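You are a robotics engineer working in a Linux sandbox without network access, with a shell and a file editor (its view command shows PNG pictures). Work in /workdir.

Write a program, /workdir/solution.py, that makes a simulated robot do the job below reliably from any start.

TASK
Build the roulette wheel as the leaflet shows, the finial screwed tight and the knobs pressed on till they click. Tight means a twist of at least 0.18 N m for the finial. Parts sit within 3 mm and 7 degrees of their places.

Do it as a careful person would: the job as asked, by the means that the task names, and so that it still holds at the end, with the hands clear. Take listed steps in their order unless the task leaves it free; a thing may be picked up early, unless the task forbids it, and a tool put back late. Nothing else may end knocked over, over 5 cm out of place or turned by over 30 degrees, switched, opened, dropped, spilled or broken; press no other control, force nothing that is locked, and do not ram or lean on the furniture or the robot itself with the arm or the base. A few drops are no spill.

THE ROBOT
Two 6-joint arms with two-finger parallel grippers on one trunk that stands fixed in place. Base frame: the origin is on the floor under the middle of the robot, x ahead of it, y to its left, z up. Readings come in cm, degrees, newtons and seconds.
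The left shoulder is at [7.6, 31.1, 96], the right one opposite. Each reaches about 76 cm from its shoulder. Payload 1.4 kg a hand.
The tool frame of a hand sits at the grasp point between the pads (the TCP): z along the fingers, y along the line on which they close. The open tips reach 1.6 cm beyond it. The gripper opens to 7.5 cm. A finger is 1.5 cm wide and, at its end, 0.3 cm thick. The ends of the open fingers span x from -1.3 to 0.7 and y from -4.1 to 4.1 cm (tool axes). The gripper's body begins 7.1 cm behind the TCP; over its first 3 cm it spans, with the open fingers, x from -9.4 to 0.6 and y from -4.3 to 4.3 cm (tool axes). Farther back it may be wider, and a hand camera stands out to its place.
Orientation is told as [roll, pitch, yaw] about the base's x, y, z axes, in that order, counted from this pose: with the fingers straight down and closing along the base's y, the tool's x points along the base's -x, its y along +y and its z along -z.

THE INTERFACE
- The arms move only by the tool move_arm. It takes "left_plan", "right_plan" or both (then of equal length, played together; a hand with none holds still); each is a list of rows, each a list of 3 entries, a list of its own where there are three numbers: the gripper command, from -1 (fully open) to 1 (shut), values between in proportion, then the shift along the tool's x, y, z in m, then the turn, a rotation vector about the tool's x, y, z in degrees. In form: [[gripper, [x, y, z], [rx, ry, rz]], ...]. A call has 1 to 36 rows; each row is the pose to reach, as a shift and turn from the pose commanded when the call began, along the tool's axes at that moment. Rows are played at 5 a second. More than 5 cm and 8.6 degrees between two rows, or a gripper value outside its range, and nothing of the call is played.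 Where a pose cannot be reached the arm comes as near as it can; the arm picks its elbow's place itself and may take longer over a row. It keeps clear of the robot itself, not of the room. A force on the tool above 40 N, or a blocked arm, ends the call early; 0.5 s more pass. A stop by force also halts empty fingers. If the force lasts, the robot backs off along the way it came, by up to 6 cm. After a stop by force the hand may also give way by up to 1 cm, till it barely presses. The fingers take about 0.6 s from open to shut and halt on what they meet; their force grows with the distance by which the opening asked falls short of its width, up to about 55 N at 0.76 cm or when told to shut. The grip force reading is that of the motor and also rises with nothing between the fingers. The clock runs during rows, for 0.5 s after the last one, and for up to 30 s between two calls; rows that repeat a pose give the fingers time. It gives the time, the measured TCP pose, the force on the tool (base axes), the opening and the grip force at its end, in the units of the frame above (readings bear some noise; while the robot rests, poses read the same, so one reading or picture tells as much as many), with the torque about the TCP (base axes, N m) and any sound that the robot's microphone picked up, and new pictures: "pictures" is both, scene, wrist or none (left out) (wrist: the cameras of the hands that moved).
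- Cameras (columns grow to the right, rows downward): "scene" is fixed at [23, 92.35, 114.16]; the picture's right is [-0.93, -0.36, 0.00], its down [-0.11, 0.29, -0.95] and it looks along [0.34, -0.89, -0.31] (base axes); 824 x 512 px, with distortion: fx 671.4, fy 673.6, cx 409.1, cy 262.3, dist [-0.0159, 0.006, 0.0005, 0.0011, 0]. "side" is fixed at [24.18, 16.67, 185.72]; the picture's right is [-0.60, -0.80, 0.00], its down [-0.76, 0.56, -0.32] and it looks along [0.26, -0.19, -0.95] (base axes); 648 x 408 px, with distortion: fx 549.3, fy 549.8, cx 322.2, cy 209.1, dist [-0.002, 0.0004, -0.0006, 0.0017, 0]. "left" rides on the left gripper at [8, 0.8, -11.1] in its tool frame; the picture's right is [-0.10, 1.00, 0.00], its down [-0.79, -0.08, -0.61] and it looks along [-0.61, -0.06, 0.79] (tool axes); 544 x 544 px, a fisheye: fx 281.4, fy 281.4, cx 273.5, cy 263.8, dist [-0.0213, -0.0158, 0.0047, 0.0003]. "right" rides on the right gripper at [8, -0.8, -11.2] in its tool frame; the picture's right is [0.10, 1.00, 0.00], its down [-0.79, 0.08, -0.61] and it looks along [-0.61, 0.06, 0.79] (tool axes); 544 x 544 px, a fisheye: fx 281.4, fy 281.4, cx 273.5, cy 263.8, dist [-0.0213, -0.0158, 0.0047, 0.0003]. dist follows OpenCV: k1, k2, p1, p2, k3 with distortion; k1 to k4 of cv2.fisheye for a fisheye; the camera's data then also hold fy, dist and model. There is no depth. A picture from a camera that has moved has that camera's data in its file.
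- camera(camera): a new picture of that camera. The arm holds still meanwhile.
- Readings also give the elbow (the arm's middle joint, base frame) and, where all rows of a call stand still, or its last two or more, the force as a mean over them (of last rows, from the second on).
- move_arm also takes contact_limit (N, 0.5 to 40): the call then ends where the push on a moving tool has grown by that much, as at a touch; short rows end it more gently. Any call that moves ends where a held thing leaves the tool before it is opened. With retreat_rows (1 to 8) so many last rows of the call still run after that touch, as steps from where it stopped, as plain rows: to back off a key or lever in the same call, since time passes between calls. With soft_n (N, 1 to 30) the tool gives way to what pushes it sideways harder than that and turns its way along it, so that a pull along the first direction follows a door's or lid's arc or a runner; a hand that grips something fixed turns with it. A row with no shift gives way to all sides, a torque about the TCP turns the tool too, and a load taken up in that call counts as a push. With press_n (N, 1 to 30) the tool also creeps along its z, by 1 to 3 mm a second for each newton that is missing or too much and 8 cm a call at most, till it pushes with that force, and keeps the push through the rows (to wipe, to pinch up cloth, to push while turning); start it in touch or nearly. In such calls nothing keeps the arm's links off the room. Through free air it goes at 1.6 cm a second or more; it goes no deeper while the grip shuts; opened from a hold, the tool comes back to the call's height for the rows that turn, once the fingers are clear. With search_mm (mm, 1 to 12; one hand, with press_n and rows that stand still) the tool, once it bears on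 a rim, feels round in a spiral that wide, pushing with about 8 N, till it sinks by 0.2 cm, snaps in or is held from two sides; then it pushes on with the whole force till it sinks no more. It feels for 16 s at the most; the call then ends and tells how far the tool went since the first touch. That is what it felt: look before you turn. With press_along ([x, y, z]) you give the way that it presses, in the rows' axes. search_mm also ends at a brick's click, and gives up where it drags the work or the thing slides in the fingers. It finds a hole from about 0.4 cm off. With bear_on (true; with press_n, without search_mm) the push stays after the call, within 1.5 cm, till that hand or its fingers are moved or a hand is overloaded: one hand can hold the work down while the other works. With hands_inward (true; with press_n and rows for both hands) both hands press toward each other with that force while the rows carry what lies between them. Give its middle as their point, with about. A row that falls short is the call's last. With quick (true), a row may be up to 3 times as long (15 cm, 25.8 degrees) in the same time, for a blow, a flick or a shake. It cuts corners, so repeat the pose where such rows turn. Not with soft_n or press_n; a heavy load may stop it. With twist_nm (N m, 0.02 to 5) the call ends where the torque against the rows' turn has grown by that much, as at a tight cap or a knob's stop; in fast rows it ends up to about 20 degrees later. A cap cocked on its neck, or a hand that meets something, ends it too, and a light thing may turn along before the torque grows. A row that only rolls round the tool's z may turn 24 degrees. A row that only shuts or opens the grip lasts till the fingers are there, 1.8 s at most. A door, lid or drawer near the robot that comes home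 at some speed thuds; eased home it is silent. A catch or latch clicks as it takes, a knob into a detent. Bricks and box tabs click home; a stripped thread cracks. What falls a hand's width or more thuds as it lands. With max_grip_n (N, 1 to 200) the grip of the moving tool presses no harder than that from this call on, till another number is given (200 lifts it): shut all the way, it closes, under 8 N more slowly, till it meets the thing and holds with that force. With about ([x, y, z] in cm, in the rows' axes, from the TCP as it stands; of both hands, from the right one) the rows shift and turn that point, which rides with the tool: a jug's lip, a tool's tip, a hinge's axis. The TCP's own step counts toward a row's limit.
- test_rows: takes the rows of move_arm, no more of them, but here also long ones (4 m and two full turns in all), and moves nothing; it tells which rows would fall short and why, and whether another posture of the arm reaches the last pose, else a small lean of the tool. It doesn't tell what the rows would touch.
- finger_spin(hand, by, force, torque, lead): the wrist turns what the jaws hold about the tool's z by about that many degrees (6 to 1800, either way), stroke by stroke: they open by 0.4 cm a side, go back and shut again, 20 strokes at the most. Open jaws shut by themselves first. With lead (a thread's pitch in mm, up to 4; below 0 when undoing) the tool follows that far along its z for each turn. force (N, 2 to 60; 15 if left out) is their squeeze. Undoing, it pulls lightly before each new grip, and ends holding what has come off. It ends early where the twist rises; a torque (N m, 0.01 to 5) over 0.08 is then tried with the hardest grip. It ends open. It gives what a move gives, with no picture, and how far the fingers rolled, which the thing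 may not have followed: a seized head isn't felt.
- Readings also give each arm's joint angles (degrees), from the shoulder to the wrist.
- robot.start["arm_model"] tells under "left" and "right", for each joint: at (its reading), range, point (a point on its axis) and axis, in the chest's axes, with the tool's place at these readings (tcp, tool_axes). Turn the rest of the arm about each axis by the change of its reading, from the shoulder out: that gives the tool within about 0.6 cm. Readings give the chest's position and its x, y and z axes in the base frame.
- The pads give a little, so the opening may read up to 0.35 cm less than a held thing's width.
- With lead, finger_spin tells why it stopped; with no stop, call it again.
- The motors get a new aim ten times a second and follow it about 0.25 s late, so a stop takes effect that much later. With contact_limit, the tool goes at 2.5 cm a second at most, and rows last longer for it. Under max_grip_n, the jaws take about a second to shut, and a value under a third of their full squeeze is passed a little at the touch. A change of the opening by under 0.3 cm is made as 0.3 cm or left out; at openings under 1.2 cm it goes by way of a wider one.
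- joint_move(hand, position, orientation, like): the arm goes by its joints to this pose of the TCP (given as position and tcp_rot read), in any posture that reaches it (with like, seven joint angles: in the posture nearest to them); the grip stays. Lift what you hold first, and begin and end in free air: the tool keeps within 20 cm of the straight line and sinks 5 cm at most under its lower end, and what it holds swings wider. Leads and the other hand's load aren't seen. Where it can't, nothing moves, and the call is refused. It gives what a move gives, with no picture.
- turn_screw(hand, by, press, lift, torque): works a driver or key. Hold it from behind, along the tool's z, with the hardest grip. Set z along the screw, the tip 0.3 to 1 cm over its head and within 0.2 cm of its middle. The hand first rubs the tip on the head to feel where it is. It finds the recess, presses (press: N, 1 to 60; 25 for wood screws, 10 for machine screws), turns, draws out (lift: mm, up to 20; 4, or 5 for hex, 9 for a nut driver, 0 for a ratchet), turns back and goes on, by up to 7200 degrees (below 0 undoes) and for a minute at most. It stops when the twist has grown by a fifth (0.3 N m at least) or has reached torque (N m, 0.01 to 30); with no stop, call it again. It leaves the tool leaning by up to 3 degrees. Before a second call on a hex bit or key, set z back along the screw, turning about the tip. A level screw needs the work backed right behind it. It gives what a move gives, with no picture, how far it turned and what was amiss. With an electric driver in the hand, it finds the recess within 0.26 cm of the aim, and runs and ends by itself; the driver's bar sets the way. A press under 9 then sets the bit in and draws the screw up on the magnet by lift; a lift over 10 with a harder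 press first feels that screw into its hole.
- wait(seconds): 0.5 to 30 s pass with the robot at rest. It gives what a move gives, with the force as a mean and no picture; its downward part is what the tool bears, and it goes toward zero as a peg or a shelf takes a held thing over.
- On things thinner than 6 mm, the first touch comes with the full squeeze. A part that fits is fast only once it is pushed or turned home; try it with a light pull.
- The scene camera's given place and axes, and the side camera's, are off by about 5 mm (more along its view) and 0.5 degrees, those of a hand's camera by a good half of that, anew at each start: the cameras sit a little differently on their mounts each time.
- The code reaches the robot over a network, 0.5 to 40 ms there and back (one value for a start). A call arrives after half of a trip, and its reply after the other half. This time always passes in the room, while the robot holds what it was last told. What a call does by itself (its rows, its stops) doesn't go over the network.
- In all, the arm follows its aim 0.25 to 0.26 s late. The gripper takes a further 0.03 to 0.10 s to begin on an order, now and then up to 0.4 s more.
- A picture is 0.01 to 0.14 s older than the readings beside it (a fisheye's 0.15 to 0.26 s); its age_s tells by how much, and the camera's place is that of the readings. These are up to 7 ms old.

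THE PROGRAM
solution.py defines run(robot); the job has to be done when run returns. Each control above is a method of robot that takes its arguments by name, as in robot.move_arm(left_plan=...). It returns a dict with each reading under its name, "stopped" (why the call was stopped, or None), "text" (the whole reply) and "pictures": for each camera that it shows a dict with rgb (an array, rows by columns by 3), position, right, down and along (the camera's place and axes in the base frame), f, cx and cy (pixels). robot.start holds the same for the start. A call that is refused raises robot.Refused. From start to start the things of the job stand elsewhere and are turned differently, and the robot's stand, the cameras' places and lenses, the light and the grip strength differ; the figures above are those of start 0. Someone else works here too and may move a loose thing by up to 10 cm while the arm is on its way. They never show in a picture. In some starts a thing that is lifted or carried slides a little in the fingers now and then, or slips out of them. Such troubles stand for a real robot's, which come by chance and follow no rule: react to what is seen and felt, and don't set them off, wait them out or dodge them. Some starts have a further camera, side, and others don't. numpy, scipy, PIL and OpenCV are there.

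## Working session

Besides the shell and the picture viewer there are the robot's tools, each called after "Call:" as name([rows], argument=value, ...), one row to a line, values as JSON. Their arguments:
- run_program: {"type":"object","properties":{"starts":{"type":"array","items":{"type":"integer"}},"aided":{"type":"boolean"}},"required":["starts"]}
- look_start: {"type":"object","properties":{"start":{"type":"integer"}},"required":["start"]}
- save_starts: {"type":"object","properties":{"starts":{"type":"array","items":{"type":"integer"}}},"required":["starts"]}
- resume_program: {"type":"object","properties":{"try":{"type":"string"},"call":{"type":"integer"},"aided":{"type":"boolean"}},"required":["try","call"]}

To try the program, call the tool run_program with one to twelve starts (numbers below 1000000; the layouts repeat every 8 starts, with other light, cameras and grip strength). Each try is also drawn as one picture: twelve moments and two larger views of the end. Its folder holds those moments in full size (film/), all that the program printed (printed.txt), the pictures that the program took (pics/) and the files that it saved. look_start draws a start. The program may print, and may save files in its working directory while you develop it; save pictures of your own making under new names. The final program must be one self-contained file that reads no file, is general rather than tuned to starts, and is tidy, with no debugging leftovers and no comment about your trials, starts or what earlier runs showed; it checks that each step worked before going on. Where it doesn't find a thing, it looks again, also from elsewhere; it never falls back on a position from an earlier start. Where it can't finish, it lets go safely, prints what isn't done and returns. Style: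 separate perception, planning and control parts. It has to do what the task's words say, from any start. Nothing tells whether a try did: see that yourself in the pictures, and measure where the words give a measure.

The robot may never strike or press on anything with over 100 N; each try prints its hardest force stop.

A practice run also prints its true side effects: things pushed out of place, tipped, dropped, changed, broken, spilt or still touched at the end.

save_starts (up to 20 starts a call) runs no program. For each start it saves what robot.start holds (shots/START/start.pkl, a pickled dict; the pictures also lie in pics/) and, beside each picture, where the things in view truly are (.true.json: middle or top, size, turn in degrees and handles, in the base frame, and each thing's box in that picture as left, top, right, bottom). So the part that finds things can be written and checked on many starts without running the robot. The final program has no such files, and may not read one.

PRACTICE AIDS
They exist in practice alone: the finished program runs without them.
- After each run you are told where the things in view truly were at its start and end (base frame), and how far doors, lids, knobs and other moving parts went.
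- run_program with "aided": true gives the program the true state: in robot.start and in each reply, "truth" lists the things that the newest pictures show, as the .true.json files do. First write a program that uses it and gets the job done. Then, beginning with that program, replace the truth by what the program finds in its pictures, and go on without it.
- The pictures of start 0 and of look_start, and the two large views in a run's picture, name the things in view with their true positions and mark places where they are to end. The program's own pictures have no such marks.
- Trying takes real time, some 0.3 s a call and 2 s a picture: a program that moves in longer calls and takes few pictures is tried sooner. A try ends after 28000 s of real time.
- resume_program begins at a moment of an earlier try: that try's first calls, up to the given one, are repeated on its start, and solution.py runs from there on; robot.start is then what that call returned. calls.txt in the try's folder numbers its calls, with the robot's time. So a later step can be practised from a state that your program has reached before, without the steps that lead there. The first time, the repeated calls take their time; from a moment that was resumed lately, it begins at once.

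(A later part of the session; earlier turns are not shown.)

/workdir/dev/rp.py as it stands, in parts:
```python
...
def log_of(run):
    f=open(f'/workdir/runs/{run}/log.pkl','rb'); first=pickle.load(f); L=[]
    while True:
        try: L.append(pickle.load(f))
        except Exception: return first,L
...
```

```bash
cd /workdir; cat src/53_wheel.py src/37_table.py
```

```text
# ---- moving the bowl -------------------------------------------------------------------

RIM_OPENING, WORKING_REACH, HELPING_REACH, CLEAR_OF_PLATE = 4.5, 52.5, 69.0, 25.5


def rim_pose(bowl, bearing, way):
    """The hand astride the bowl's rim at a bearing, facing one way or the other along it."""
    axes = rotation(19 * DEG * np.cross(UP, direction(bearing))) @ hand_axes(bearing + way * 90 * DEG)
    return frame(bowl[:3, 3] + 14.1 * direction(bearing) + 4.4 * UP - axes @ (0, 0, FINGER_TIP), axes)


@dataclass
class Shift:
    """An arm takes the rim at a bearing and brings the bowl to a goal."""
    arm: "Arm"
    bearing: float
    way: int
    goal: np.ndarray


def slots_awkwardness(arm, seats):
    """For a pose of the bowl: how many of some slots would be too far or too near for an arm, and by how much."""
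    def awkwardness(bowl):
        total = 0.0
        for seat in seats:
            pose = bowl @ seat.place
            out = min(length((pose[:3, 3] - hand_axes(yaw_of(pose) + turn, 22 * DEG) @ HAND_OFFSET - arm.model.base)[:2])
                      for turn in A_DEFLECTOR.grip_turns)
            excess = max(0, out - 47, CLEAR_OF_PLATE - pose[0, 3])
            total += min(excess, 1) + 0.1 * excess
        return total
    return awkwardness


def middle_awkwardness(worker):
    """For a pose of the bowl: how much too far its middle would be for a working arm and for its helper."""
    def awkwardness(bowl):
        near, far = (length((bowl[:3, 3] - arm.model.base)[:2]) for arm in (worker, worker.other))
        return max(0, near - WORKING_REACH + 3) + 0.7 * max(0, far - HELPING_REACH + 6)
    return awkwardness


def middle_is_handy(world, arms):
    near, far = sorted(length((world.bowl.point - arm.model.base)[:2]) for arm in arms)
    return near < WORKING_REACH and far < HELPING_REACH


def bowl_places(world):
    """Where the bowl can be slid to in a straight line, staying on the table and clear of all else."""
    steps = np.array([(x, y, 0) for x in np.arange(-12, 12.1, 1) for y in np.arange(-12, 12.1, 1) if x * x + y * y < 150])
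    ways = world.bowl.point + steps[:, None] * np.array([0, 0.35, 0.7, 1])[:, None]
    others = [thing for thing in world.things if thing.root is not world.bowl]
    rooms = [thing.kind.shape.distance(localise(thing.pose, ways + 0.5 * UP)) - 15.2 - (3 if thing.kind.width else 2)
             for thing in others] + [ways[..., 0] - 32.5]
    clear = np.all([room >= np.minimum(0, room[:, :1] - 0.1) for room in rooms], axis=(0, 2))
    ring = ring_edge(14.0, 0, 4)[:, :3]
    return ways[clear & (world.table.carries(ways[:, -1:] + ring).all(axis=1) | ~steps.any(axis=1)), -1]


def plan_shift(world, arms, awkwardness, turns):
    """One stroke on the rim that makes the bowl's pose as little awkward as can be; None if none helps."""
    start = world.bowl.pose
    goals = [(awkwardness(goal) + 0.08 * apart(goal, start) + 0.1 * abs(turn), goal)
             for place in bowl_places(world) for turn in turns for goal in [upright(place, yaw_of(start) + turn)]]
    goals = sorted((item for item in goals if item[0] < awkwardness(start) - 0.3), key=lambda item: item[0])
    holds = []
    for arm in arms:
        before, during = (Space(world, arm, world.bowl, without) for without in ([world.bowl], world.wheel))
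        for bearing, way in itertools.product(np.arange(0, 360, 7.5) * DEG, (-1, 1)):
            pose = rim_pose(start, bearing, way)
            if min(before.room(raised(pose, rise), RIM_OPENING, reserve=4 * DEG) for rise in (0, 3)) > 0.15:
                holds.append((during, bearing, way, inverse(start) @ pose))
    for _, goal in goals[:600]:
        found = []
        for space, bearing, way, hold in holds:
            if joints_for(space.model.base, goal @ hold) is not None:
                path = [pose @ hold for pose in line_between(start, goal, 4, 20 * DEG)][::-1] + [raised(goal @ hold, 3)]
                if all(space.room(pose, RIM_OPENING, reserve=4 * DEG) > 0.8 for pose in path):
                    joints = np.array([space.joints(pose) for pose in (path[0], start @ hold)])
                    found.append((np.minimum(joints - JOINT_LOW, JOINT_HIGH - joints).min(), Shift(space.arm, bearing, way, goal)))
        if found:
            return max(found, key=lambda item: item[0])[1]
    return None


# ---- turning the finial ----------------------------------------------------------------

@dataclass
class Stroke:
    """A clockwise turn of a hand round the finial, from the yaw first down to last."""
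    arm: "Arm"
    lean: float
    first: float
    last: float

    @property
    def span(self):
        return self.first - self.last


def free_yaws(world, arm, finial, lean):
    """The longest run of yaws, from high to low, at which an arm can hold the finial."""
    space, runs = Space(world, arm, finial, without=[finial]), [[]]
    for yaw in heading(finial.point - arm.model.base) + np.arange(100, -101, -10) * DEG:
        pose = grasp_pose(A_FINIAL, finial.pose, yaw, lean)
        if space.room(pose, A_FINIAL.opening, reserve=4 * DEG) > 0.1 and space.joints(raised(pose, 2.5), 2 * DEG) is not None:
            runs[-1].append(yaw)
        else:
            runs.append([])
    return max(runs, key=len)


def plan_stroke(world, arms, finial, wanted):
    """The stroke that comes nearest to a wanted span, with the hand as upright as may be."""
    found = []
    for arm, lean in itertools.product(arms, LEANS[:8]):
        yaws = free_yaws(world, arm, finial, lean)
        if len(yaws) > 2:
            span, middle = min(wanted, yaws[0] - yaws[-1]), (yaws[0] + yaws[-1]) / 2
            far = length((finial.point - arm.model.base)[:2])
            found.append((span / wanted - 0.25 * lean_cost(lean) - 0.01 * far,
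                          Stroke(arm, lean, middle + span / 2, middle - span / 2)))
    if not found:
        raise Trouble("no arm can turn the finial")
    return max(found, key=lambda item: item[0])[1]


def plan_spin(world, arms):
    """How far to spin the rotor clockwise so that an empty pin faces the nearer arm; 0 if there is no need."""
    arm = min(arms, key=lambda arm: length(world.bowl.point - arm.model.base))
    seats = world.open_seats(A_KNOB)
    if any(grasp.cost < 2 for seat in seats for grasp in Reach(world, arm, seat).best()):
        return 0.0
    facing = heading(arm.model.base - world.bowl.point)
    angle = min((heading(seat.point - world.bowl.point) - facing + 25 * DEG) % (2 * math.pi) for seat in seats) - 25 * DEG
    return angle if angle > 25 * DEG else 0.0


def rotor_tipped(rotor, toward, angle=ROTOR_PLAY):
    """How the rotor and all on it move when it is pressed down at a point off its middle."""
    out = direction(heading(toward - rotor.point))
    pivot = rotor.point + ROTOR_PIVOT * out
    return frame(pivot, rotation(angle * np.cross(UP, out))) @ frame(-pivot)


@dataclass
class Brake:
    """The helper's shut finger tips on a point of the rotor's rim, and the stroke that clears them."""
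    pose: np.ndarray
    point: np.ndarray
    strength: float
    stroke: Stroke


def plan_brakes(world, stroke, finial):
    """Ways for the other hand to hold the rotor still while the finial is tightened, the best first."""
    worker, helper, rotor, span = stroke.arm, stroke.arm.other, finial.on, 5
    space = Space(world, helper, rotor)
    yaws = free_yaws(world, worker, finial, stroke.lean)
    span = min(span, len(yaws) - 1)
    sweep = [body_balls(worker.model, worker.model.joints(grasp_pose(A_FINIAL, finial.pose, yaw, stroke.lean)), OPEN)
             for yaw in yaws]
    tips = np.array([(x, y, FINGER_TIP) for x in (finger_slant(FINGER_TIP), FINGER_FRONT) for y in (-0.33, 0.33)])
    found = []
    for swing, roll, lean in itertools.product((0, -25, 25, -50, 50), (-90, -45, 0, 45, 90), range(5, 46, 5)):
        point = rotor.point + 8 * direction(heading(helper.model.base - rotor.point) + swing * DEG) + 1.35 * UP
        axes = hand_axes(heading(point - helper.model.base), lean * DEG) @ rot_z(roll * DEG)
        pose = frame(point - axes @ tips[np.argsort(tips @ axes[2])[:2]].mean(axis=0), axes)
        if min(space.room(raised(pose, rise), 0, reserve=3.5 * DEG) for rise in (0.7, 3)) > 0.4:
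            balls = body_balls(helper.model, helper.model.joints(pose), OPEN)
            gaps = [ball_gap(balls, other) for other in sweep]
            gap, first = max((min(min(gaps[k:k + span + 1]), 4) - 0.01 * abs(2 * k + span + 1 - len(yaws)), k)
                             for k in range(len(yaws) - span))
            if gap > 0.8:
                strength = helper.model.strength(pose, point)
                found.append((min(strength, 14) + 0.8 * gap - 0.02 * lean,
                              Brake(pose, point, strength, Stroke(worker, stroke.lean, yaws[first], yaws[first + span]))))
                note("brake", swing, roll, lean, gap, strength, found[-1][0]) if found[-1][0] >= max(f[0] for f in found) else 0
    return [brake for _, brake in sorted(found, key=lambda item: -item[0])]
# ---- what lies on the table ----------------------------------------------------------

def cloth_colour(views, bowl):
    """The hue of the table top, taken from round the bowl."""
    ring = carry(bowl, np.vstack([ring_edge(radius, 0, 1)[:, :3] for radius in (17, 19, 21)]))
    hues = np.vstack([sample(view.hues, view.project(ring)[None])[0][view.shows(ring, [(BOWL, bowl, 1.0)]), :2]
                      for view in views])
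    some = hues[::1 + len(hues) // 600]
    near = np.linalg.norm(hues[:, None] - some, axis=2) < 0.08
    return hues[near[:, near.sum(axis=0).argmax()]].mean(axis=0)


def silhouette(view, shape, pose):
    """The mask of a shape in a view, and the pixel of the mask's corner."""
    lumps = [view.project(carry(pose, lump)) for lump in shape.lumps]
    corner = np.floor(np.min([lump.min(axis=0) for lump in lumps], axis=0)).astype(int)
    size = np.ceil(np.max([lump.max(axis=0) for lump in lumps], axis=0)).astype(int) - corner + 1

    def hull(pixels):
        points = cv2.convexHull(np.round((pixels - corner + 0.25) * 32).astype(np.int32))
        return cv2.fillConvexPoly(np.zeros(size[::-1] * 2, np.uint8), points, 1, shift=4)

    mask = np.max([hull(lump) for lump in lumps], axis=0)
    if shape.bore:
        mask -= np.min([mask] + [hull(view.project(carry(pose, end))) for end in shape.bore], axis=0)
    return cv2.resize(mask.astype(np.float32), size, interpolation=cv2.INTER_AREA), corner


def cover(view, shape, pose, play=0.0):
    """Lays a silhouette, with some play, on what is not table.

    Gives the area in cm2 that this explains, less the table it would hide, and its share of the silhouette.
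    """
    mask, corner = silhouette(view, shape, pose)
    scale = view.focal[0] / length(view.eye - pose[:3, 3])
    reach = round(play * scale)
    size = np.add(mask.shape[::-1], 2 * reach)
    patch = cv2.getRectSubPix(view.oddness.astype(np.float32), size, corner - reach + (size - 1) / 2)
    gain = float(cv2.matchTemplate(2 * patch - 1, mask, cv2.TM_CCORR).max())
    return gain / scale ** 2, gain / mask.sum()


class TableMap:
    """The table from above, as most views agree on it."""

    PACE, CORNER, SIZE = 0.25, np.array([14.0, -84.0]), (304, 672)

    def __init__(self, views, height, blockers):
        self.views, self.height = views, height
        self.points = self.place(np.dstack(np.meshgrid(*map(np.arange, self.SIZE))))
        layers = np.array([self._layer(view, blockers) for view in views])
        count = np.isfinite(layers).sum(axis=0)
        self.seen = count > 0
        self.odd = np.take_along_axis(np.sort(layers, axis=0), (0.4 * count).astype(int)[None], 0)[0]
        self.odd[~self.seen] = 0.5
        self.bare = self.odd < 0.4
        wide = cv2.morphologyEx(self.bare.astype(np.uint8), cv2.MORPH_OPEN, disc(2.5 / self.PACE))
        _, labels, stats, _ = cv2.connectedComponentsWithStats(wide)
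        areas = stats[1:, cv2.CC_STAT_AREA]
        top = np.zeros_like(wide)
        if len(areas):
            large = np.isin(labels, 1 + np.flatnonzero(areas > 0.15 * areas.max())).astype(np.uint8)
            cv2.fillConvexPoly(top, cv2.convexHull(cv2.findNonZero(large)), 1)
        self.top = top > 0

    def place(self, cells):
        level = self.CORNER + self.PACE * np.asarray(cells)
        return np.concatenate([level, np.full_like(level[..., :1], self.height)], axis=-1)

    def _layer(self, view, blockers):
        points = self.points + 0.5 * UP
        coarse = points[2::4, 2::4]
        seen = np.linalg.norm(coarse - view.eye, axis=2) < 62
        seen[seen] = view.shows(coarse[seen], blockers)
        seen = cv2.resize(seen.astype(np.uint8), self.SIZE, interpolation=cv2.INTER_NEAREST) > 0
        return np.where(seen, sample(view.oddness, view.project(points), cv2.INTER_LINEAR), np.inf)

    def under(self, shape, pose, margin):
        """The cells below a shape."""
        mask = np.zeros(self.SIZE[::-1], np.uint8)
        for lump in shape.lumps:
            cells = (carry(pose, lump)[:, :2] - self.CORNER) / self.PACE
            cv2.fillConvexPoly(mask, cv2.convexHull(np.round(cells).astype(np.int32)), 1)
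        return cv2.dilate(mask, disc(margin / self.PACE)) > 0

    def best_fit(self, shape, yaws, taken):
        """Where the footprint of a large shape fits best; gives the pose and how well, up to 1."""
        signs = np.where(taken, 0, 2 * self.odd - 1).astype(np.float32)
        middle, half = self.points[100, 100], round((shape.extent + 3) / self.PACE)
        best = (None, -np.inf)
        for yaw in yaws:
            inner, edge, outer = (self.under(shape, upright(middle, yaw), margin)[100 - half:101 + half, 100 - half:101 + half]
                                  for margin in (0, 0.5, 1.75))
            kernel = inner / inner.sum() - (outer & ~edge) / (outer & ~edge).sum()
            fit = np.where(self.top, cv2.filter2D(signs, -1, kernel.astype(np.float32)) / 2, -1)
            at = np.unravel_index(fit.argmax(), fit.shape)
            if fit[at] > best[1]:
                best = (upright(self.points[at], yaw), float(fit[at]))
        return best

    def spots(self, taken):
        """The middles of small patches that have bare table round them, the most marked first."""
        known = self.seen & ~taken
        marked = cv2.GaussianBlur(np.where(known, self.odd, 0).astype(np.float32), (0, 0), 0.6 / self.PACE)
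        ring = disc(3.5 / self.PACE) - np.pad(disc(2.5 / self.PACE), round(1 / self.PACE))
        bare, total = (cv2.filter2D(cells.astype(np.float32), -1, ring) for cells in (known & self.bare, known))
        peaks = (marked >= cv2.dilate(marked, disc(1.3 / self.PACE))) & (marked > 0.3) & (bare > 0.55 * total + 10)
        peaks &= (cv2.dilate(self.top.astype(np.uint8), disc(1 / self.PACE)) > 0) & (self.points[..., 0] > 15.4)
        return self.points[peaks][np.argsort(-marked[peaks])]

    def screens(self, taken, centre):
        """Large things other than the parts, such as the leaflet, as tall shapes that lean away from a centre."""
        odd = cv2.morphologyEx((self.top & ~self.bare & ~taken).astype(np.uint8), cv2.MORPH_OPEN, disc(3 / self.PACE))
        count, labels = cv2.connectedComponents(odd)
        found = []
        for label in range(1, count):
            if (self.seen & (labels == label)).sum() * self.PACE ** 2 > 40:
                foot = self.place(cv2.convexHull(cv2.findNonZero((labels == label).astype(np.uint8)))[:, 0])
                middle = foot.mean(axis=0)
                lean = 7 * direction(heading(middle - centre)) + 26 * UP
                found.append(Thing(Kind("screen", Shape([Convex(np.vstack([foot, foot + lean]) - middle)])), frame(middle)))
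        return found

    def carries(self, points):
        """Which points lie over the table top."""
        cells = np.round((points[..., :2] - self.CORNER) / self.PACE).astype(int)
        inside = np.clip(cells, 0, np.subtract(self.SIZE, 1))
        return self.top[inside[..., 1], inside[..., 0]] & (cells == inside).all(axis=-1)


def disc(radius):
    return cv2.getStructuringElement(cv2.MORPH_ELLIPSE, (2 * round(radius) + 1,) * 2)


def as_blockers(things, margin=0.2):
    return [(thing.kind.shape, thing.pose, margin) for thing in things]


def best_views(views, point, blockers, count):
    """The nearest views that show all round a point."""
    round_about = point + np.array([[1.5, 0, 0], [-1.5, 0, 0], [0, 1.5, 0], [0, -1.5, 0], [0, 0, 3]])
    clear = [view for view in views if view.shows(round_about, blockers).sum() >= 4]
    return sorted(clear, key=lambda view: length(view.eye - point))[:count]


def placed(kind, pose, views, blockers):
    """A thing near an upright pose, placed as the views that show it best agree."""
    doubt = spread(0.5, 0.15, 0.3 * DEG, 3 * DEG)
    matches = [locate(view, kind.shape, pose, doubt, blockers) for view in best_views(views, pose[:3, 3], blockers, 4)]
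    steps = [step_between(pose, match.pose) for match in matches if match.score > 0.7]
    step = np.median(steps, axis=0) if steps else np.zeros(6)
    return Thing(kind, upright(pose[:3, 3] + step[:3] * (1, 1, 0), yaw_of(pose) + step[5]))


def find_things(table, wheel, wanted):
    """What stands on the mapped table besides the wheel: the tray, the wanted kinds of parts, and screens."""
    found = []

    def taken():
        return np.any([table.under(thing.kind.shape, thing.pose, 0.8) for thing in wheel[:1] + found], axis=0)

    for kind, yaws in ((A_ROTOR, [0]), (A_TRAY, range(0, 180, 6)), (A_CROSS, range(0, 90, 6))):
        if kind in wanted or kind is A_TRAY:
            pose, fit = table.best_fit(kind.shape, np.multiply(yaws, DEG), taken())
            note("large", kind.name, fit, pose[:2, 3])
            if fit > 0.62:
                found.append(placed(kind, pose, table.views, as_blockers(wheel + found)))
    found += table.screens(taken(), wheel[0].point)
    blockers, small = as_blockers(wheel + found), [kind for kind in wanted if kind in SMALL_KINDS]
    spots, fits, sure = [], [], []
    for spot in table.spots(taken()):
        views = best_views(table.views, spot, blockers, 4)
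        if views and all(length(spot - other) > 2.2 for other in spots):
            gains, shares = np.array([np.mean([cover(view, shape, upright(spot), 0.8) for view in views], axis=0)
                                      for shape in [kind.shape for kind in SMALL_KINDS] + [OVERSIZE]]).T
            note("spot", spot[:2], len(views), gains, shares)
            if shares[gains.argmax()] > 0.35 and shares[-1] < 0.45:
                spots.append(spot)
                sure.append(len(views) > 1)
                fits.append([max(gains[k], 0) / gains.max() + 0.5 * shares[k] + 0.25 * min(len(views), 3)
                             for k in map(SMALL_KINDS.index, small)])
    named = dict(zip(*linear_sum_assignment(np.reshape(fits, (len(spots), len(small))), maximize=True)))
    return found + [placed(small[named[k]], upright(spot), table.views, blockers) if k in named
                    else Thing(A_STRANGER, upright(spot)) for k, spot in enumerate(spots) if k in named or sure[k]]
```

```bash
cd /workdir; cat src/30_vision.py; cat dev/rp.py
```

```text
# ======================================================================================
# Perception
# ======================================================================================

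class View:
    """A picture of a hand's fisheye camera; pose is where that camera is believed to be."""

    ORIENTATIONS = 8

    def __init__(self, picture, pose):
        self.rgb, self.pose = picture["rgb"], pose
        self.focal = np.array([picture["f"], picture.get("fy", picture["f"])])
        self.centre = np.array([picture["cx"], picture["cy"]])
        self.lens = np.array(picture["dist"], float)
        self.hand, self.blockers, self.cloth = None, [], None

    @property
    def eye(self):
        return self.pose[:3, 3]

    def _bend(self, angle):
        square = np.minimum(angle * angle, 2.5)
        return 1 + square * (self.lens[0] + square * (self.lens[1] + square * (self.lens[2] + square * self.lens[3])))

    def project(self, points):
        local = localise(self.pose, points)
        across = np.hypot(local[..., 0], local[..., 1]) + 1e-12
        angle = np.arctan2(across, local[..., 2])
        return local[..., :2] * (angle * self._bend(angle) / across)[..., None] * self.focal + self.centre

    def rays(self, pixels):
        offset = (np.asarray(pixels, float) - self.centre) / self.focal
        bent = np.linalg.norm(offset, axis=-1) + 1e-12
        angle = bent
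        for _ in range(6):
            angle = bent / self._bend(angle)
        local = np.concatenate([offset * (np.sin(angle) / bent)[..., None], np.cos(angle)[..., None]], axis=-1)
        return local @ self.pose[:3, :3].T

    def on_level(self, pixels, height):
        rays = self.rays(pixels)
        return self.eye + rays * ((height - self.eye[2]) / np.minimum(rays[..., 2], -0.02))[..., None]

    def shows(self, points, blockers=()):
        """Which points lie in the picture, above the hand's body and behind no blocker."""
        pixels = self.project(points)
        offset = pixels - self.centre
        seen = (np.linalg.norm(offset, axis=1) < 1.02 * self.focal[0]) & (offset[:, 1] < 0.3 * self.focal[1])
        seen &= (pixels > 4).all(axis=1) & (pixels[:, 0] < self.rgb.shape[1] - 5)
        for shape, pose, margin in itertools.chain(self.blockers, blockers):
            if seen.any():
                seen[seen] = ~shape.cuts(localise(pose, points[seen]), localise(pose, self.eye), margin)
        return seen

    @cached_property
    def tones(self):
        """Lightness, redness and yellowness, each relative to the brightness round about."""
        smooth = cv2.GaussianBlur(self.rgb.astype(np.float32), (0, 0), 0.6)
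        mix = np.float32([[1 / 3, 1 / 3, 1 / 3], [1.5, -1.5, 0], [0.75, 0.75, -1.5]])
        return cv2.transform(smooth, mix), cv2.GaussianBlur(smooth.mean(axis=2), (0, 0), 3) + 12

    @cached_property
    def edge_maps(self):
        """For each orientation, how surely an edge with that normal passes by each pixel."""
        tones, level = self.tones
        across, down = (cv2.Sobel(tones, cv2.CV_32F, *order, scale=1 / 8) / level[..., None]
                        for order in ((1, 0), (0, 1)))
        uneven, skew = (across ** 2 - down ** 2).sum(axis=2), 2 * (across * down).sum(axis=2)
        uneven, skew = (cv2.GaussianBlur(part, (0, 0), 0.7) for part in (uneven, skew))
        size = np.hypot(uneven, skew) + 1e-9
        strength = size / (size + 0.05 ** 2)
        strength *= np.sqrt(size / cv2.dilate(size, np.ones((5, 5), np.uint8)))
        angles = np.arange(self.ORIENTATIONS) * 2 * math.pi / self.ORIENTATIONS
        return np.float32([strength * np.maximum((uneven * math.cos(a) + skew * math.sin(a)) / size, 0) ** 3
                           for a in angles])

    @cached_property
    def hues(self):
        """Red and blue relative to green, and green itself, all as logarithms."""
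        logs = np.log(cv2.GaussianBlur(self.rgb.astype(np.float32), (0, 0), 0.9) + 8)
        return cv2.transform(logs, np.float32([[1, -1, 0], [0, -1, 1], [0, 1, 0]]))

    @cached_property
    def oddness(self):
        """From 0 to 1, how unlike the table top round about each pixel is."""
        coarse = cv2.resize(self.hues, None, fx=0.25, fy=0.25, interpolation=cv2.INTER_AREA)
        usual = np.float32([*self.cloth, 0])
        for _ in range(4):
            like = np.exp(-np.square(coarse[..., :2] - usual[:2]).sum(axis=2, keepdims=True) / 0.012) + 1e-12
            usual = (like * coarse).sum(axis=(0, 1)) / like.sum()
            usual[:2] = np.clip(usual[:2], self.cloth - 0.08, self.cloth + 0.08)
        like = np.exp(-np.square(coarse[..., :2] - usual[:2]).sum(axis=2) / 0.025)
        local = cv2.GaussianBlur(like[..., None] * coarse, (0, 0), 5) + 0.02 * usual
        local /= cv2.GaussianBlur(like, (0, 0), 5)[..., None] + 0.02
        local[..., :2] = np.clip(local[..., :2], usual[:2] - 0.07, usual[:2] + 0.07)
        change = self.hues - cv2.resize(local, self.hues.shape[1::-1])
        far = np.square(change[..., :2] / 0.13).sum(axis=2) + np.square(np.maximum(change[..., 2], 0) / 0.35)
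        return far ** 2 / (1 + far ** 2)

    def crossings(self, pixels, normals, steps, reach):
        """The offsets and strengths of the four strongest edges along each normal."""
        pace = 0.5 if reach < 6 else 1.0
        offsets = np.arange(-reach - 1, reach + 1.01, pace)
        line = pixels[:, None] + normals[:, None] * offsets[:, None]
        sideways = 1.2 * normals[:, None, ::-1] * (-1, 1)
        tones, level = self.tones
        profile = sum(sample(tones, line + k * sideways) for k in (-1, 0, 1)) / 3
        slope = (profile[:, 2:] - profile[:, :-2]) / (2 * pace)
        strength = np.linalg.norm(slope, axis=2) * ((slope * steps[:, None]).sum(axis=2) >= 0)
        before, peak, after = strength[:, :-2], strength[:, 1:-1], strength[:, 2:]
        places = offsets[2:-2] + pace * 0.5 * (before - after) / np.minimum(before - 2 * peak + after, -1e-9)
        peak = peak * ((peak > before) & (peak >= after)) / sample(level, line[:, 2:-2])
        best = np.argsort(-peak, axis=1)[:, :4]
        return np.take_along_axis(places, best, 1), np.take_along_axis(peak, best, 1)


def sample(image, pixels, blend=cv2.INTER_CUBIC):
    pixels = pixels.astype(np.float32)
    return cv2.remap(image, pixels[..., 0], pixels[..., 1], blend, borderMode=cv2.BORDER_REPLICATE)


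class Outline:
    """The edges of a shape at a pose as they would show in a view."""

    def __init__(self, view, shape, pose, blockers=()):
        spacing = 3.0 * length(view.eye - pose[:3, 3]) / view.focal[0]
        rows = shape.edges(localise(pose, view.eye), spacing)
        points = carry(pose, rows[:, :3])
        seen = view.shows(points, blockers)
        self.share = seen.mean()
        self.view, self.pose, self.rows, self.points = view, pose, rows[seen], points[seen]
        self.pixels = view.project(self.points)
        tangents = unit(view.project(self.points + 0.01 * self.rows[:, 3:6] @ pose[:3, :3].T) - self.pixels)
        self.normals = tangents[:, ::-1] * (-1, 1)

    def __len__(self):
        return len(self.points)

    def slopes(self):
        """How each pixel moves with a nudge of the pose: an array of points x 2 x 6."""
        by_shift = np.stack([self.view.project(self.points + 1e-3 * axis) - self.pixels for axis in np.eye(3)], 2) * 1e3
        lever = (self.points - self.pose[:3, 3])[:, None]
        return np.concatenate([by_shift, np.cross(lever, by_shift)], axis=2)

    def best_shift(self, reach):
        """The shift in the picture at which the outline lies best on edges, and how well."""
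        maps = self.view.edge_maps
        count, rows, columns = maps.shape
        kinds = np.round(np.arctan2(self.normals[:, 1], self.normals[:, 0]) / math.pi * count).astype(int) % count
        total = np.zeros((2 * reach + 1,) * 2, np.float32)
        for kind, (u, v) in zip(kinds, np.round(self.pixels).astype(int) - reach):
            patch = maps[kind, max(v, 0):v + len(total), max(u, 0):u + len(total)]
            top, left = max(-v, 0), max(-u, 0)
            total[top:top + patch.shape[0], left:left + patch.shape[1]] += patch
        total = cv2.GaussianBlur(total, (0, 0), 0.8) / len(self)
        offsets = np.arange(-reach, reach + 1)
        total *= 1 - 0.1 * (offsets ** 2 + offsets[:, None] ** 2) / reach ** 2
        v, u = np.unravel_index(total.argmax(), total.shape)
        return np.array([u - reach, v - reach], float), float(total[v, u])


@dataclass
class Match:
    """A shape fitted to a picture. score is the share of its visible edges that were found."""
    pose: np.ndarray
    score: float = 0.0
    share: float = 0.0
    information: np.ndarray = field(default_factory=lambda: np.zeros((6, 6)))
    outline: Outline = None
    weights: np.ndarray = None
    errors: np.ndarray = None


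def search(view, shape, pose, doubt, blockers=(), yaws=(0.0,)):
    """Slides and turns the outline over the picture, as far as the doubt allows."""
    best = Match(pose)
    for yaw in yaws:
        outline = Outline(view, shape, nudged(pose, [0, 0, 0, 0, 0, yaw]), blockers)
        if len(outline) < 8:
            continue
        slope = outline.slopes().mean(axis=0)[:, :3]
        blur = slope @ doubt[:3, :3] @ slope.T
        shift, score = outline.best_shift(int(np.clip(2.5 * math.sqrt(np.linalg.eigvalsh(blur)[1]), 3, 70)))
        if score > best.score:
            best = Match(shifted(outline.pose, doubt[:3, :3] @ slope.T @ np.linalg.solve(blur, shift)), score)
    return best


def refine(view, shape, pose, doubt, blockers=(), expected=None, reaches=(5, 3, 2)):
    """Draws the outline onto the nearest edges; the doubt is about the expected pose."""
    expected = pose if expected is None else expected
    prior = np.linalg.inv(doubt)
    for reach in reaches:
        outline = Outline(view, shape, pose, blockers)
        if len(outline) < 8:
            return Match(pose)
        slopes = np.einsum("nk,nkj->nj", outline.normals, outline.slopes())
        offsets, strengths = view.crossings(outline.pixels, outline.normals, outline.rows[:, 6:], reach)
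        trust = strengths ** 2.5 / (strengths ** 2 + 0.05 ** 2) / np.sqrt(strengths.max(axis=1, keepdims=True) + 1e-9)
        pull, step = prior @ step_between(pose, expected), np.zeros(6)
        for width in np.geomspace(0.5 * reach, max(0.6, 0.2 * reach), 8):
            errors = offsets - (slopes @ step)[:, None]
            weights = trust * np.exp(-0.5 * (errors / width) ** 2)
            weights /= weights.sum(axis=1, keepdims=True) + 0.15
            weighted = slopes.T * (0.6 / width ** 2)
            information = (weighted * weights.sum(axis=1)) @ slopes
            step = np.linalg.solve(information + prior, weighted @ (weights * offsets).sum(axis=1) + pull)
        pose = nudged(pose, step)
    found = weights.sum(axis=1)
    errors = (weights * offsets).sum(axis=1) / (found + 1e-9)
    return Match(pose, float(found.mean() / 0.87), outline.share, information, outline, found, errors)


def locate(view, shape, expected, doubt, blockers=(), yaws=(0.0,)):
    rough = search(view, shape, expected, doubt, blockers, yaws)
    return refine(view, shape, rough.pose, doubt, blockers, expected) if rough.score else rough
"""offline replay helper: J=replay(run,ck) -> job with a Replay robot, using that run's solution.py"""
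import sys,os,pickle,glob,time,traceback
import numpy as np
def boot(run,src=False):
    G={'__name__':'__main__'}
    if src: code=''.join(open(f).read()+'\n\n' for f in sorted(glob.glob('/workdir/src/*.py')))+open('/workdir/dev/tail.py').read()
    else: code=open(f'/workdir/runs/{run}/solution.py').read() if os.path.exists(f'/workdir/runs/{run}/solution.py') else open('/workdir/solution.py').read()
    exec(compile(code,'sol','exec'),G); return G
def log_of(run):
    f=open(f'/workdir/runs/{run}/log.pkl','rb'); first=pickle.load(f); L=[]
    while True:
        try: L.append(pickle.load(f))
        except Exception: return first,L
class End(Exception): pass
class Rep:
    class Refused(Exception): pass
    def __init__(s,run,at=0,stop=10**9): s.start,s.log=log_of(run); s.i=at; s.stop=stop
    def __getattr__(s,name):
        if name.startswith('_'): raise AttributeError(name)
        def call(**kw):
            if s.i>=min(len(s.log),s.stop) or s.log[s.i][0]!=name: raise End((s.i,name))
            s.i+=1; return s.log[s.i-1][2]
        return call
def replay(run,ck,stop=10**9,src=False,base=0):
    G=boot(run,src); r=Rep(run,ck-base,stop-base); G['note']=lambda *a:print('[%d]'%(r.i+base),*[('%.2f'%x if isinstance(x,float) else x) for x in a]); G['mark']=lambda j:0
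    job=G['restore'](f'/workdir/runs/{run}/ck_{ck}.pkl',r); job.MOST_SETBACKS=99
    return G,job,r
```

```bash
cd /workdir; sed -n '/^\[107 /,/^\[200 /p' runs/039_start105/notes.txt | cut -c1-170 | head -90; ls runs | tail -8
```

```text
[107 148s] see bowl 0.83 0.39 [ 0.05 -0.08  0.05  0.06 -0.11 -0.12]
[107 148s] confirm deflector 0.92 1.00 [ 0.01 -0.01  0.05 -1.32 -0.3   0.47]
[107 149s] PLAN deflector right 4.2 lean 40 yaws 313 1 [ 59.27 -29.22] [57.54  4.86 77.28]
[110 152s] see tray 0.98 0.71 [-0.15 -0.13  0.1  -0.02  0.14 -0.36]
[110 152s] see deflector 0.84 1.00 [ 0.01  0.07  0.06 -0.02 -0.06 -0.12]
[114 156s] see deflector 0.96 1.00 [ 0.07 -0.01 -0.07 -0.03  0.26  0.08]
[118 160s] see deflector 0.88 1.00 [ 0.07  0.01 -0.07 -0.38 -0.11 -0.46]
[119 160s] closed deflector 1.08 [1.04 0.14 2.65]
[121 163s] held 0.80 0.70 [-0.01 -0.11  0.03 -0.51  0.19 -0.17]
[124 168s] held 0.89 0.70 [-0.   -0.1   0.02 -0.47  0.37  0.21]
[124 168s] see bowl 0.89 0.39 [ 0.06 -0.2   0.06 -0.22  0.74 -0.37]
[128 173s] held 0.90 0.71 [ 0.   -0.11  0.02 -0.46  0.46  0.27]
[128 174s] see bowl 0.79 0.37 [ 0.03 -0.05 -0.08  0.01  0.08  0.02]
[132 180s] glide deflector (0, 0) -0.07 0.51 [0.29 0.09]
[137 187s] glide deflector (0.13, 0) -0.07 0.83 [0.25 0.13]
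[142 193s] glide deflector (-0.13, 0) -0.07 0.94 [0.21 0.32]
[147 199s] glide deflector (0, 0.13) -0.07 0.84 [0.36 0.31]
[152 205s] glide deflector (0, -0.13) -0.07 0.52 [0.28 0.23]
[157 211s] glide deflector (0.27, 0) -0.07 0.82 [0.56 0.07]
[162 218s] glide deflector (-0.27, 0) -0.07 0.76 [0.5  0.04]
[163 218s] TROUBLE the deflector does not go into its seat enter:2193 <seat:2167 <put:2138 <fetch:2456 <advance:2441
[170 227s] held 0.93 0.71 [ 0.01 -0.1   0.03 -0.32  1.34 -0.1 ]
[170 227s] see bowl 0.80 0.68 [-0.14  0.11  0.05  0.2   0.61 -0.09]
[174 232s] held 0.93 0.71 [ 0.01 -0.11  0.03 -0.41  1.47  0.15]
[174 233s] see bowl 0.74 0.65 [ 0.02 -0.09 -0.08 -0.23  0.04 -0.06]
[178 238s] glide deflector (0, 0) -0.07 0.83 [0.36 0.18]
[183 244s] glide deflector (0.13, 0) -0.07 0.62 [0.18 0.22]
[188 251s] glide deflector (-0.13, 0) -0.07 0.81 [0.24 0.16]
[193 257s] glide deflector (0, 0.13) -0.07 0.72 [0.21 0.21]
[198 264s] glide deflector (0, -0.13) -0.07 0.80 [0.2 0.1]
[203 270s] glide deflector (0.27, 0) -0.07 0.80 [0.42 0.08]
[208 276s] glide deflector (-0.27, 0) -0.07 0.78 [0.25 0.31]
[209 277s] TROUBLE the deflector does not go into its seat enter:2193 <seat:2167 <put:2138 <finish_carry:2467 <advance:2435
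[216 285s] held 0.91 0.71 [-0.   -0.11  0.03 -0.15  1.07 -0.02]
[216 286s] see bowl 0.77 0.68 [ 0.04 -0.02  0.08  0.14  0.63 -0.11]
[220 291s] held 0.87 0.70 [-0.01 -0.11  0.02 -0.09  0.75  0.33]
[220 291s] see bowl 0.75 0.65 [-0.07  0.08 -0.13 -0.11  0.05  0.19]
[224 297s] glide deflector (0, 0) -0.07 0.64 [0.11 0.31]
[229 303s] glide deflector (0.13, 0) -0.07 0.59 [0.06 0.27]
[234 311s] glide deflector (-0.13, 0) -0.07 0.87 [0.2  0.17]
[239 317s] glide deflector (0, 0.13) -0.07 0.78 [0.23 0.16]
[244 323s] glide deflector (0, -0.13) -0.07 0.76 [0.32 0.4 ]
[249 330s] glide deflector (0.27, 0) -0.07 0.73 [0.1  0.17]
[254 337s] glide deflector (-0.27, 0) -0.07 0.70 [0.37 0.42]
[255 338s] TROUBLE the deflector does not go into its seat enter:2193 <seat:2167 <put:2138 <finish_carry:2467 <advance:2435
[260 345s] held 0.85 0.71 [-0.02 -0.07  0.01 -0.56  0.79 -0.53]
[260 345s] see tray 0.99 0.66 [-0.24 -0.08  0.09 -0.32  0.36 -0.46]
[262 347s] held 0.80 0.70 [-0.03 -0.09  0.01 -0.41  0.16 -0.06]
[262 347s] see tray 0.99 0.61 [-0.06  0.1  -0.04 -0.23  0.32  0.07]
[266 353s] glide deflector (0, 0) -0.07 0.59 [ 0.2  -0.01]
[271 359s] glide deflector (0.13, 0) -0.07 0.45 [0.1  0.02]
[276 366s] glide deflector (-0.13, 0) -0.07 0.58 [-0.07  0.03]
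[281 371s] glide deflector (0, 0.13) -0.07 0.32 [ 0.08 -0.15]
[282 373s] glide deflector (0, 0.13) -0.35 0.28 [ 0.11 -0.08]
[288 377s] see tray 0.97 0.66 [-0.05  0.1  -0.01  0.09  0.06 -0.05]
[288 377s] confirm deflector 0.88 1.00 [ 0.02  0.08 -0.05  0.26  1.69  0.16]
[288 377s] PLAN deflector right 4.2 lean 40 yaws 311 0 [ 58.94 -29.26] [57.48  4.61 77.18]
[292 381s] see tray 0.99 0.70 [-0.01  0.03  0.07 -0.31  0.54  0.01]
[292 381s] see deflector 0.85 1.00 [ 0.04  0.14  0.   -0.02  0.17 -0.18]
[296 385s] see deflector 0.93 1.00 [ 0.08 -0.06 -0.12 -0.08  0.11 -0.03]
[300 389s] see deflector 0.78 1.00 [-0.11 -0.05  0.   -0.14  0.02  0.17]
[301 389s] closed deflector 1.08 [ 1.1 -0.2  2.4]
[303 392s] held 0.77 0.65 [-0.02  0.18 -0.02  0.24  0.8  -0.47]
[303 392s] slid 0.77 0.65 [-0.02  0.18 -0.02  0.24  0.8  -0.47]
[306 397s] held 0.80 0.67 [ 0.01  0.01  0.01  0.29  0.56 -0.19]
[306 397s] see bowl 0.85 0.38 [ 0.18 -0.14  0.12 -0.27  0.77 -0.14]
[310 402s] held 0.94 0.65 [0.01 0.01 0.01 0.31 0.19 0.28]
[310 402s] see bowl 0.77 0.37 [-0.01  0.02 -0.08 -0.    0.06  0.12]
[314 409s] glide deflector (0, 0) -0.07 0.50 [0.08 0.08]
[319 415s] glide deflector (0.13, 0) -0.07 0.96 [0.65 0.29]
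[324 422s] glide deflector (-0.13, 0) -0.07 0.19 [0.21 0.09]
[325 423s] glide deflector (-0.13, 0) -0.35 0.41 [0.24 0.06]
[331 428s] see bowl 0.67 0.39 [ 0.03 -0.07  0.01  0.22 -0.02  0.29]
[331 428s] confirm deflector 0.91 1.00 [ 0.03 -0.03  0.17  0.48 -0.84  1.11]
[331 428s] PLAN deflector right 0.9 lean 10 yaws 312 -45 [ 55.86 -25.78] [38.92 -3.43 77.22]
[336 434s] see tray 0.99 0.75 [0.15 0.25 0.07 0.09 0.24 0.6 ]
[336 434s] see deflector 0.94 1.00 [-0.    0.03  0.08 -0.08 -0.05 -0.13]
[340 437s] see deflector 0.88 1.00 [-0.    0.   -0.1  -0.1   0.02 -0.18]
[344 441s] see deflector 0.89 1.00 [-0.05 -0.06 -0.01 -0.03  0.04  0.14]
[345 441s] closed deflector 1.08 [ 0.43 -0.2   3.14]
[348 446s] held 0.71 0.78 [-0.04  0.03 -0.07 -0.2  -0.88 -0.33]
[348 446s] slid 0.83 0.72 [-0.    0.12 -0.59  1.29  0.26 -0.81]
[351 450s] held 0.91 0.74 [-0.   -0.01  0.    0.15 -0.28  0.35]
[351 450s] see bowl 0.85 0.69 [-0.02  0.27  0.13  0.62  0.11  0.7 ]
[355 455s] held 0.91 0.76 [-0.01  0.    0.01  0.14 -0.31 -0.07]
[355 455s] see bowl 0.80 0.56 [-0.11  0.1  -0.12 -0.16  0.04  0.13]
[359 460s] glide deflector (0, 0) -0.07 0.26 [-0.05 -0.07]
[360 461s] glide deflector (0, 0) -0.35 0.53 [-0.06 -0.05]
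[364 464s] see bowl 0.82 0.59 [ 0.05 -0.07  0.08 -0.08  0.02  0.09]
[364 464s] confirm deflector 0.92 1.00 [-0.02  0.01  0.11  0.54 -0.22 -0.26]
038_start111
039_start104
039_start105
039_start106
040_start104
040_start105
041_start106
042_start106
```

```bash
cd /workdir; grep -E "glide|PLAN|confirm" runs/039_start104/notes.txt | cut -c1-150 | awk 'NR>22' | head -90
```

```text
[280 371s] glide deflector (0, 0) -0.07 0.07 [0.01 0.06]
[281 372s] glide deflector (0, 0) -0.35 0.31 [0.06 0.06]
[285 376s] confirm deflector 0.89 1.00 [ 0.02  0.    0.07 -0.52 -0.69  0.97]
[285 376s] PLAN deflector right 0.8 lean 10 yaws 91 9 [ 47.6  -29.38] [40.83 -2.9  77.3 ]
[310 408s] glide deflector (0, 0) -0.07 0.65 [0.11 0.06]
[315 414s] glide deflector (0.13, 0) -0.07 0.78 [0.2  0.15]
[320 420s] glide deflector (-0.13, 0) -0.07 0.26 [0.12 0.04]
[321 422s] glide deflector (-0.13, 0) -0.35 0.22 [0.14 0.04]
[325 425s] confirm deflector 0.95 1.00 [ 0.01 -0.04 -0.01 -1.06 -1.79 -0.44]
[337 453s] PLAN deflector right 2.0 lean 20 yaws 89 20 [ 52.53 -29.39] [47.7   7.24 77.32]
[363 485s] glide deflector (0, 0) -0.07 0.19 [-0.   -0.02]
[364 486s] glide deflector (0, 0) -0.35 0.47 [-0.05  0.03]
[369 490s] confirm deflector 0.94 1.00 [ 0.01  0.02  0.08 -0.35  0.4   0.26]
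[402 572s] PLAN bearing left 0.1 lean 10 yaws -3 -28 [49.57 27.45] [50.98  6.15 75.32]
[427 604s] glide bearing (0, 0) 2.30 0.08 [ 0.15 -0.16]
[428 607s] glide bearing (0, 0) 0.30 0.33 [ 0.17 -0.13]
[429 609s] glide bearing (0, 0) -0.35 0.24 [ 0.13 -0.14]
[433 613s] confirm bearing 0.91 0.71 [ 0.07 -0.09 -0.05 -0.13 -0.63 -0.  ]
[433 613s] PLAN rotor right 2.8 lean 35 yaws 6 39 [ 66.57 -23.78] [50.62  5.84 76.2 ]
[461 651s] glide rotor (0, 0) 1.30 0.32 [ 0.02 -0.07]
[462 654s] glide rotor (0, 0) -0.35 0.75 [ 0.1  -0.01]
[467 662s] glide rotor (0.13, 0) 1.30 0.58 [0.12 0.12]
[472 670s] glide rotor (-0.13, 0) 1.30 0.26 [0.09 0.02]
[473 673s] glide rotor (-0.13, 0) -0.35 0.43 [0.13 0.07]
[479 678s] confirm rotor 0.91 0.93 [ 0.07  0.03 -0.08  0.12 -0.26 -0.02]
[479 678s] PLAN turret left 0.3 lean 15 yaws -4 -28 [43.07 27.52] [50.82  6.15 80.96]
[503 707s] glide turret (0, 0) 4.70 -0.05 [ 0.02 -0.03]
[504 711s] glide turret (0, 0) 2.70 0.24 [ 0.13 -0.07]
[505 713s] glide turret (0, 0) 0.70 0.32 [ 0.11 -0.03]
[506 716s] glide turret (0, 0) -0.35 0.28 [ 0.08 -0.07]
[510 719s] confirm turret 0.89 0.96 [ 0.1   0.04 -0.   -0.32 -0.21  0.  ]
[510 719s] PLAN cross left 2.0 lean 30 yaws 359 -28 [65.37 26.05] [50.86  5.92 84.05]
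[537 755s] glide cross (0, 0) 1.30 0.47 [-0.08 -0.09]
[540 760s] glide cross (0.13, 0) 1.30 1.06 [ 0.19 -0.21]
[544 767s] glide cross (-0.13, 0) 1.30 0.50 [ 0.09 -0.11]
[549 775s] glide cross (0, 0.13) 1.30 0.48 [-0.06 -0.11]
[554 783s] glide cross (0, -0.13) 1.30 0.42 [0.05 0.1 ]
[555 786s] glide cross (0, -0.13) -0.35 0.50 [-0.01  0.01]
[560 790s] confirm cross 0.89 0.91 [-0.04 -0.02  0.12  0.43  0.22  0.32]
[560 790s] PLAN finial left 0.4 lean 15 yaws 4 -28 [47.16 33.14] [50.82  5.83 86.  ]
[586 827s] glide finial (0, 0) -0.35 0.40 [ 0.04 -0.03]
[593 837s] confirm finial 0.94 1.00 [-0.02  0.01  0.08 -0.33 -0.4   0.  ]
[761 1142s] PLAN knob left 1.5 lean 10 yaws 10 -32 [48.45 37.45] [46.22  5.03 84.67]
[782 1173s] glide knob (0, 0) 0.15 0.06 [ 0.06 -0.05]
[793 1195s] confirm knob 0.94 1.00 [ 0.02  0.03  0.1  -0.46 -1.35  0.  ]
[793 1196s] PLAN knob left 1.6 lean 10 yaws 6 -24 [55.58 34.98] [49.91 10.36 84.71]
[818 1229s] glide knob (0, 0) 0.15 -0.16 [0.13 0.05]
[829 1249s] confirm knob 0.93 1.00 [ 0.08 -0.05 -0.01 -1.12 -0.15 -0.  ]
[849 1277s] PLAN knob left 2.2 lean 15 yaws 14 -28 [57.53 42.76] [46.75  8.12 84.7 ]
[873 1308s] glide knob (0, 0) 0.15 0.24 [ 0.11 -0.13]
[884 1329s] confirm knob 0.99 1.00 [ 0.01 -0.08  0.04  0.44 -0.65  0.  ]
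[904 1356s] PLAN knob left 6.5 lean 40 yaws 7 14 [70.56 37.85] [46.   40.   74.32]
```

```bash
cd /workdir; cat > dev/q1.py <<'E'
import sys; sys.path.insert(0,'dev')
from rp import *
run,a,b=sys.argv[1],int(sys.argv[2]),int(sys.argv[3])
first,L=log_of(run)
for i in range(a,b):
    n,kw,r=L[i]
    if n=='camera': print(i+1,'camera',kw); continue
    side='left' if 'left_plan' in kw else 'right'
    rows=kw[side+'_plan']
    print(i+1,side,len(rows),'g%.2f'%rows[-1][0],np.round(np.array(rows[-1][1])*100,2),r[side+'_position'],r[side+'_tcp_rot'],r[side+'_finger_gap'],r[side+'_joint angles'],r.get('stopped') or '')
E
python dev/q1.py 039_start105 332 352
```

```text
333 right 12 g0.31 [0. 0. 0.] [56.28, -26.14, 82.24] [0.3, -10.9, -52.2] 2.59 [3.2, 60.8, 0.0, 47.8, 64.9, 98.7, 54.9] 
334 right 12 g0.31 [-0.12  0.17 -0.45] [56.34, -26.18, 83.03] [0.6, -11.4, -52.2] 2.59 [3.3, 59.9, 0.0, 47.7, 65.4, 99.0, 54.8] 
335 right 12 g0.31 [0.1  0.14 0.31] [56.69, -25.96, 82.98] [1.1, -11.6, -52.1] 2.59 [3.5, 60.4, 0.0, 46.9, 65.1, 98.9, 54.8] 
336 camera {'camera': 'right'}
337 right 14 g0.31 [ 0.92 -0.04  3.6 ] [56.43, -25.93, 78.98] [0.3, -11.3, -51.4] 2.59 [3.6, 62.6, 0.0, 51.8, 58.8, 99.1, 54.4] 
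338 right 12 g0.31 [-0.08  0.24 -0.28] [56.77, -25.75, 79.58] [1.2, -11.7, -51.5] 2.59 [3.7, 62.1, 0.0, 51.4, 58.8, 98.9, 54.5] 
339 right 12 g0.31 [ 0.11 -0.15  0.29] [56.7, -25.71, 79.13] [0.8, -11.5, -51.8] 2.59 [3.7, 62.8, 0.0, 51.1, 58.9, 99.0, 54.9] 
340 camera {'camera': 'right'}
341 right 12 g0.31 [ 0.23 -0.11  1.31] [56.36, -25.84, 77.46] [0.1, -11.1, -51.6] 2.59 [3.7, 64.0, 0.0, 52.6, 57.0, 99.0, 54.7] 
342 right 12 g0.31 [-0.21  0.25 -0.31] [56.76, -25.89, 78.08] [1.2, -11.5, -51.9] 2.59 [3.5, 63.2, 0.0, 52.7, 56.5, 98.8, 54.7] 
343 right 12 g0.31 [ 0.2  -0.04  0.24] [56.77, -25.77, 78.17] [1.0, -11.7, -51.7] 2.59 [3.7, 63.3, 0.0, 52.3, 56.9, 99.1, 54.7] 
344 camera {'camera': 'right'}
345 right 2 g1.00 [0. 0. 0.] [56.68, -25.82, 77.77] [0.9, -11.7, -51.8] 1.08 [3.7, 63.3, 0.0, 53.3, 56.0, 99.1, 54.7] 
346 right 13 g1.00 [-0.29 -0.09 -1.56] [56.45, -25.83, 79.22] [0.4, -11.5, -51.7] 1.08 [3.7, 62.2, 0.0, 52.0, 58.8, 99.2, 54.8] 
347 right 12 g1.00 [-0.22  0.17 -0.5 ] [56.62, -25.71, 79.86] [0.9, -11.5, -51.7] 1.08 [3.7, 61.9, 0.0, 51.1, 59.6, 98.9, 54.8] 
348 camera {'camera': 'right'}
349 right 14 g1.00 [26.7   0.71 -9.72] [39.85, -3.16, 84.75] [4.0, -11.4, -49.8] 1.08 [36.9, 36.2, 0.0, 86.3, 52.8, 101.1, 85.9] 
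350 right 12 g1.00 [0. 0. 0.] [39.62, -3.38, 83.86] [2.9, -11.4, -49.8] 1.08 [36.9, 37.1, 0.0, 86.7, 52.6, 101.2, 86.1] 
351 camera {'camera': 'right'}
352 right 13 g1.00 [0.52 0.02 2.5 ] [39.79, -3.28, 81.27] [3.0, -11.5, -48.5] 1.08 [36.9, 39.7, 0.0, 88.7, 47.7, 101.2, 84.8] 
```

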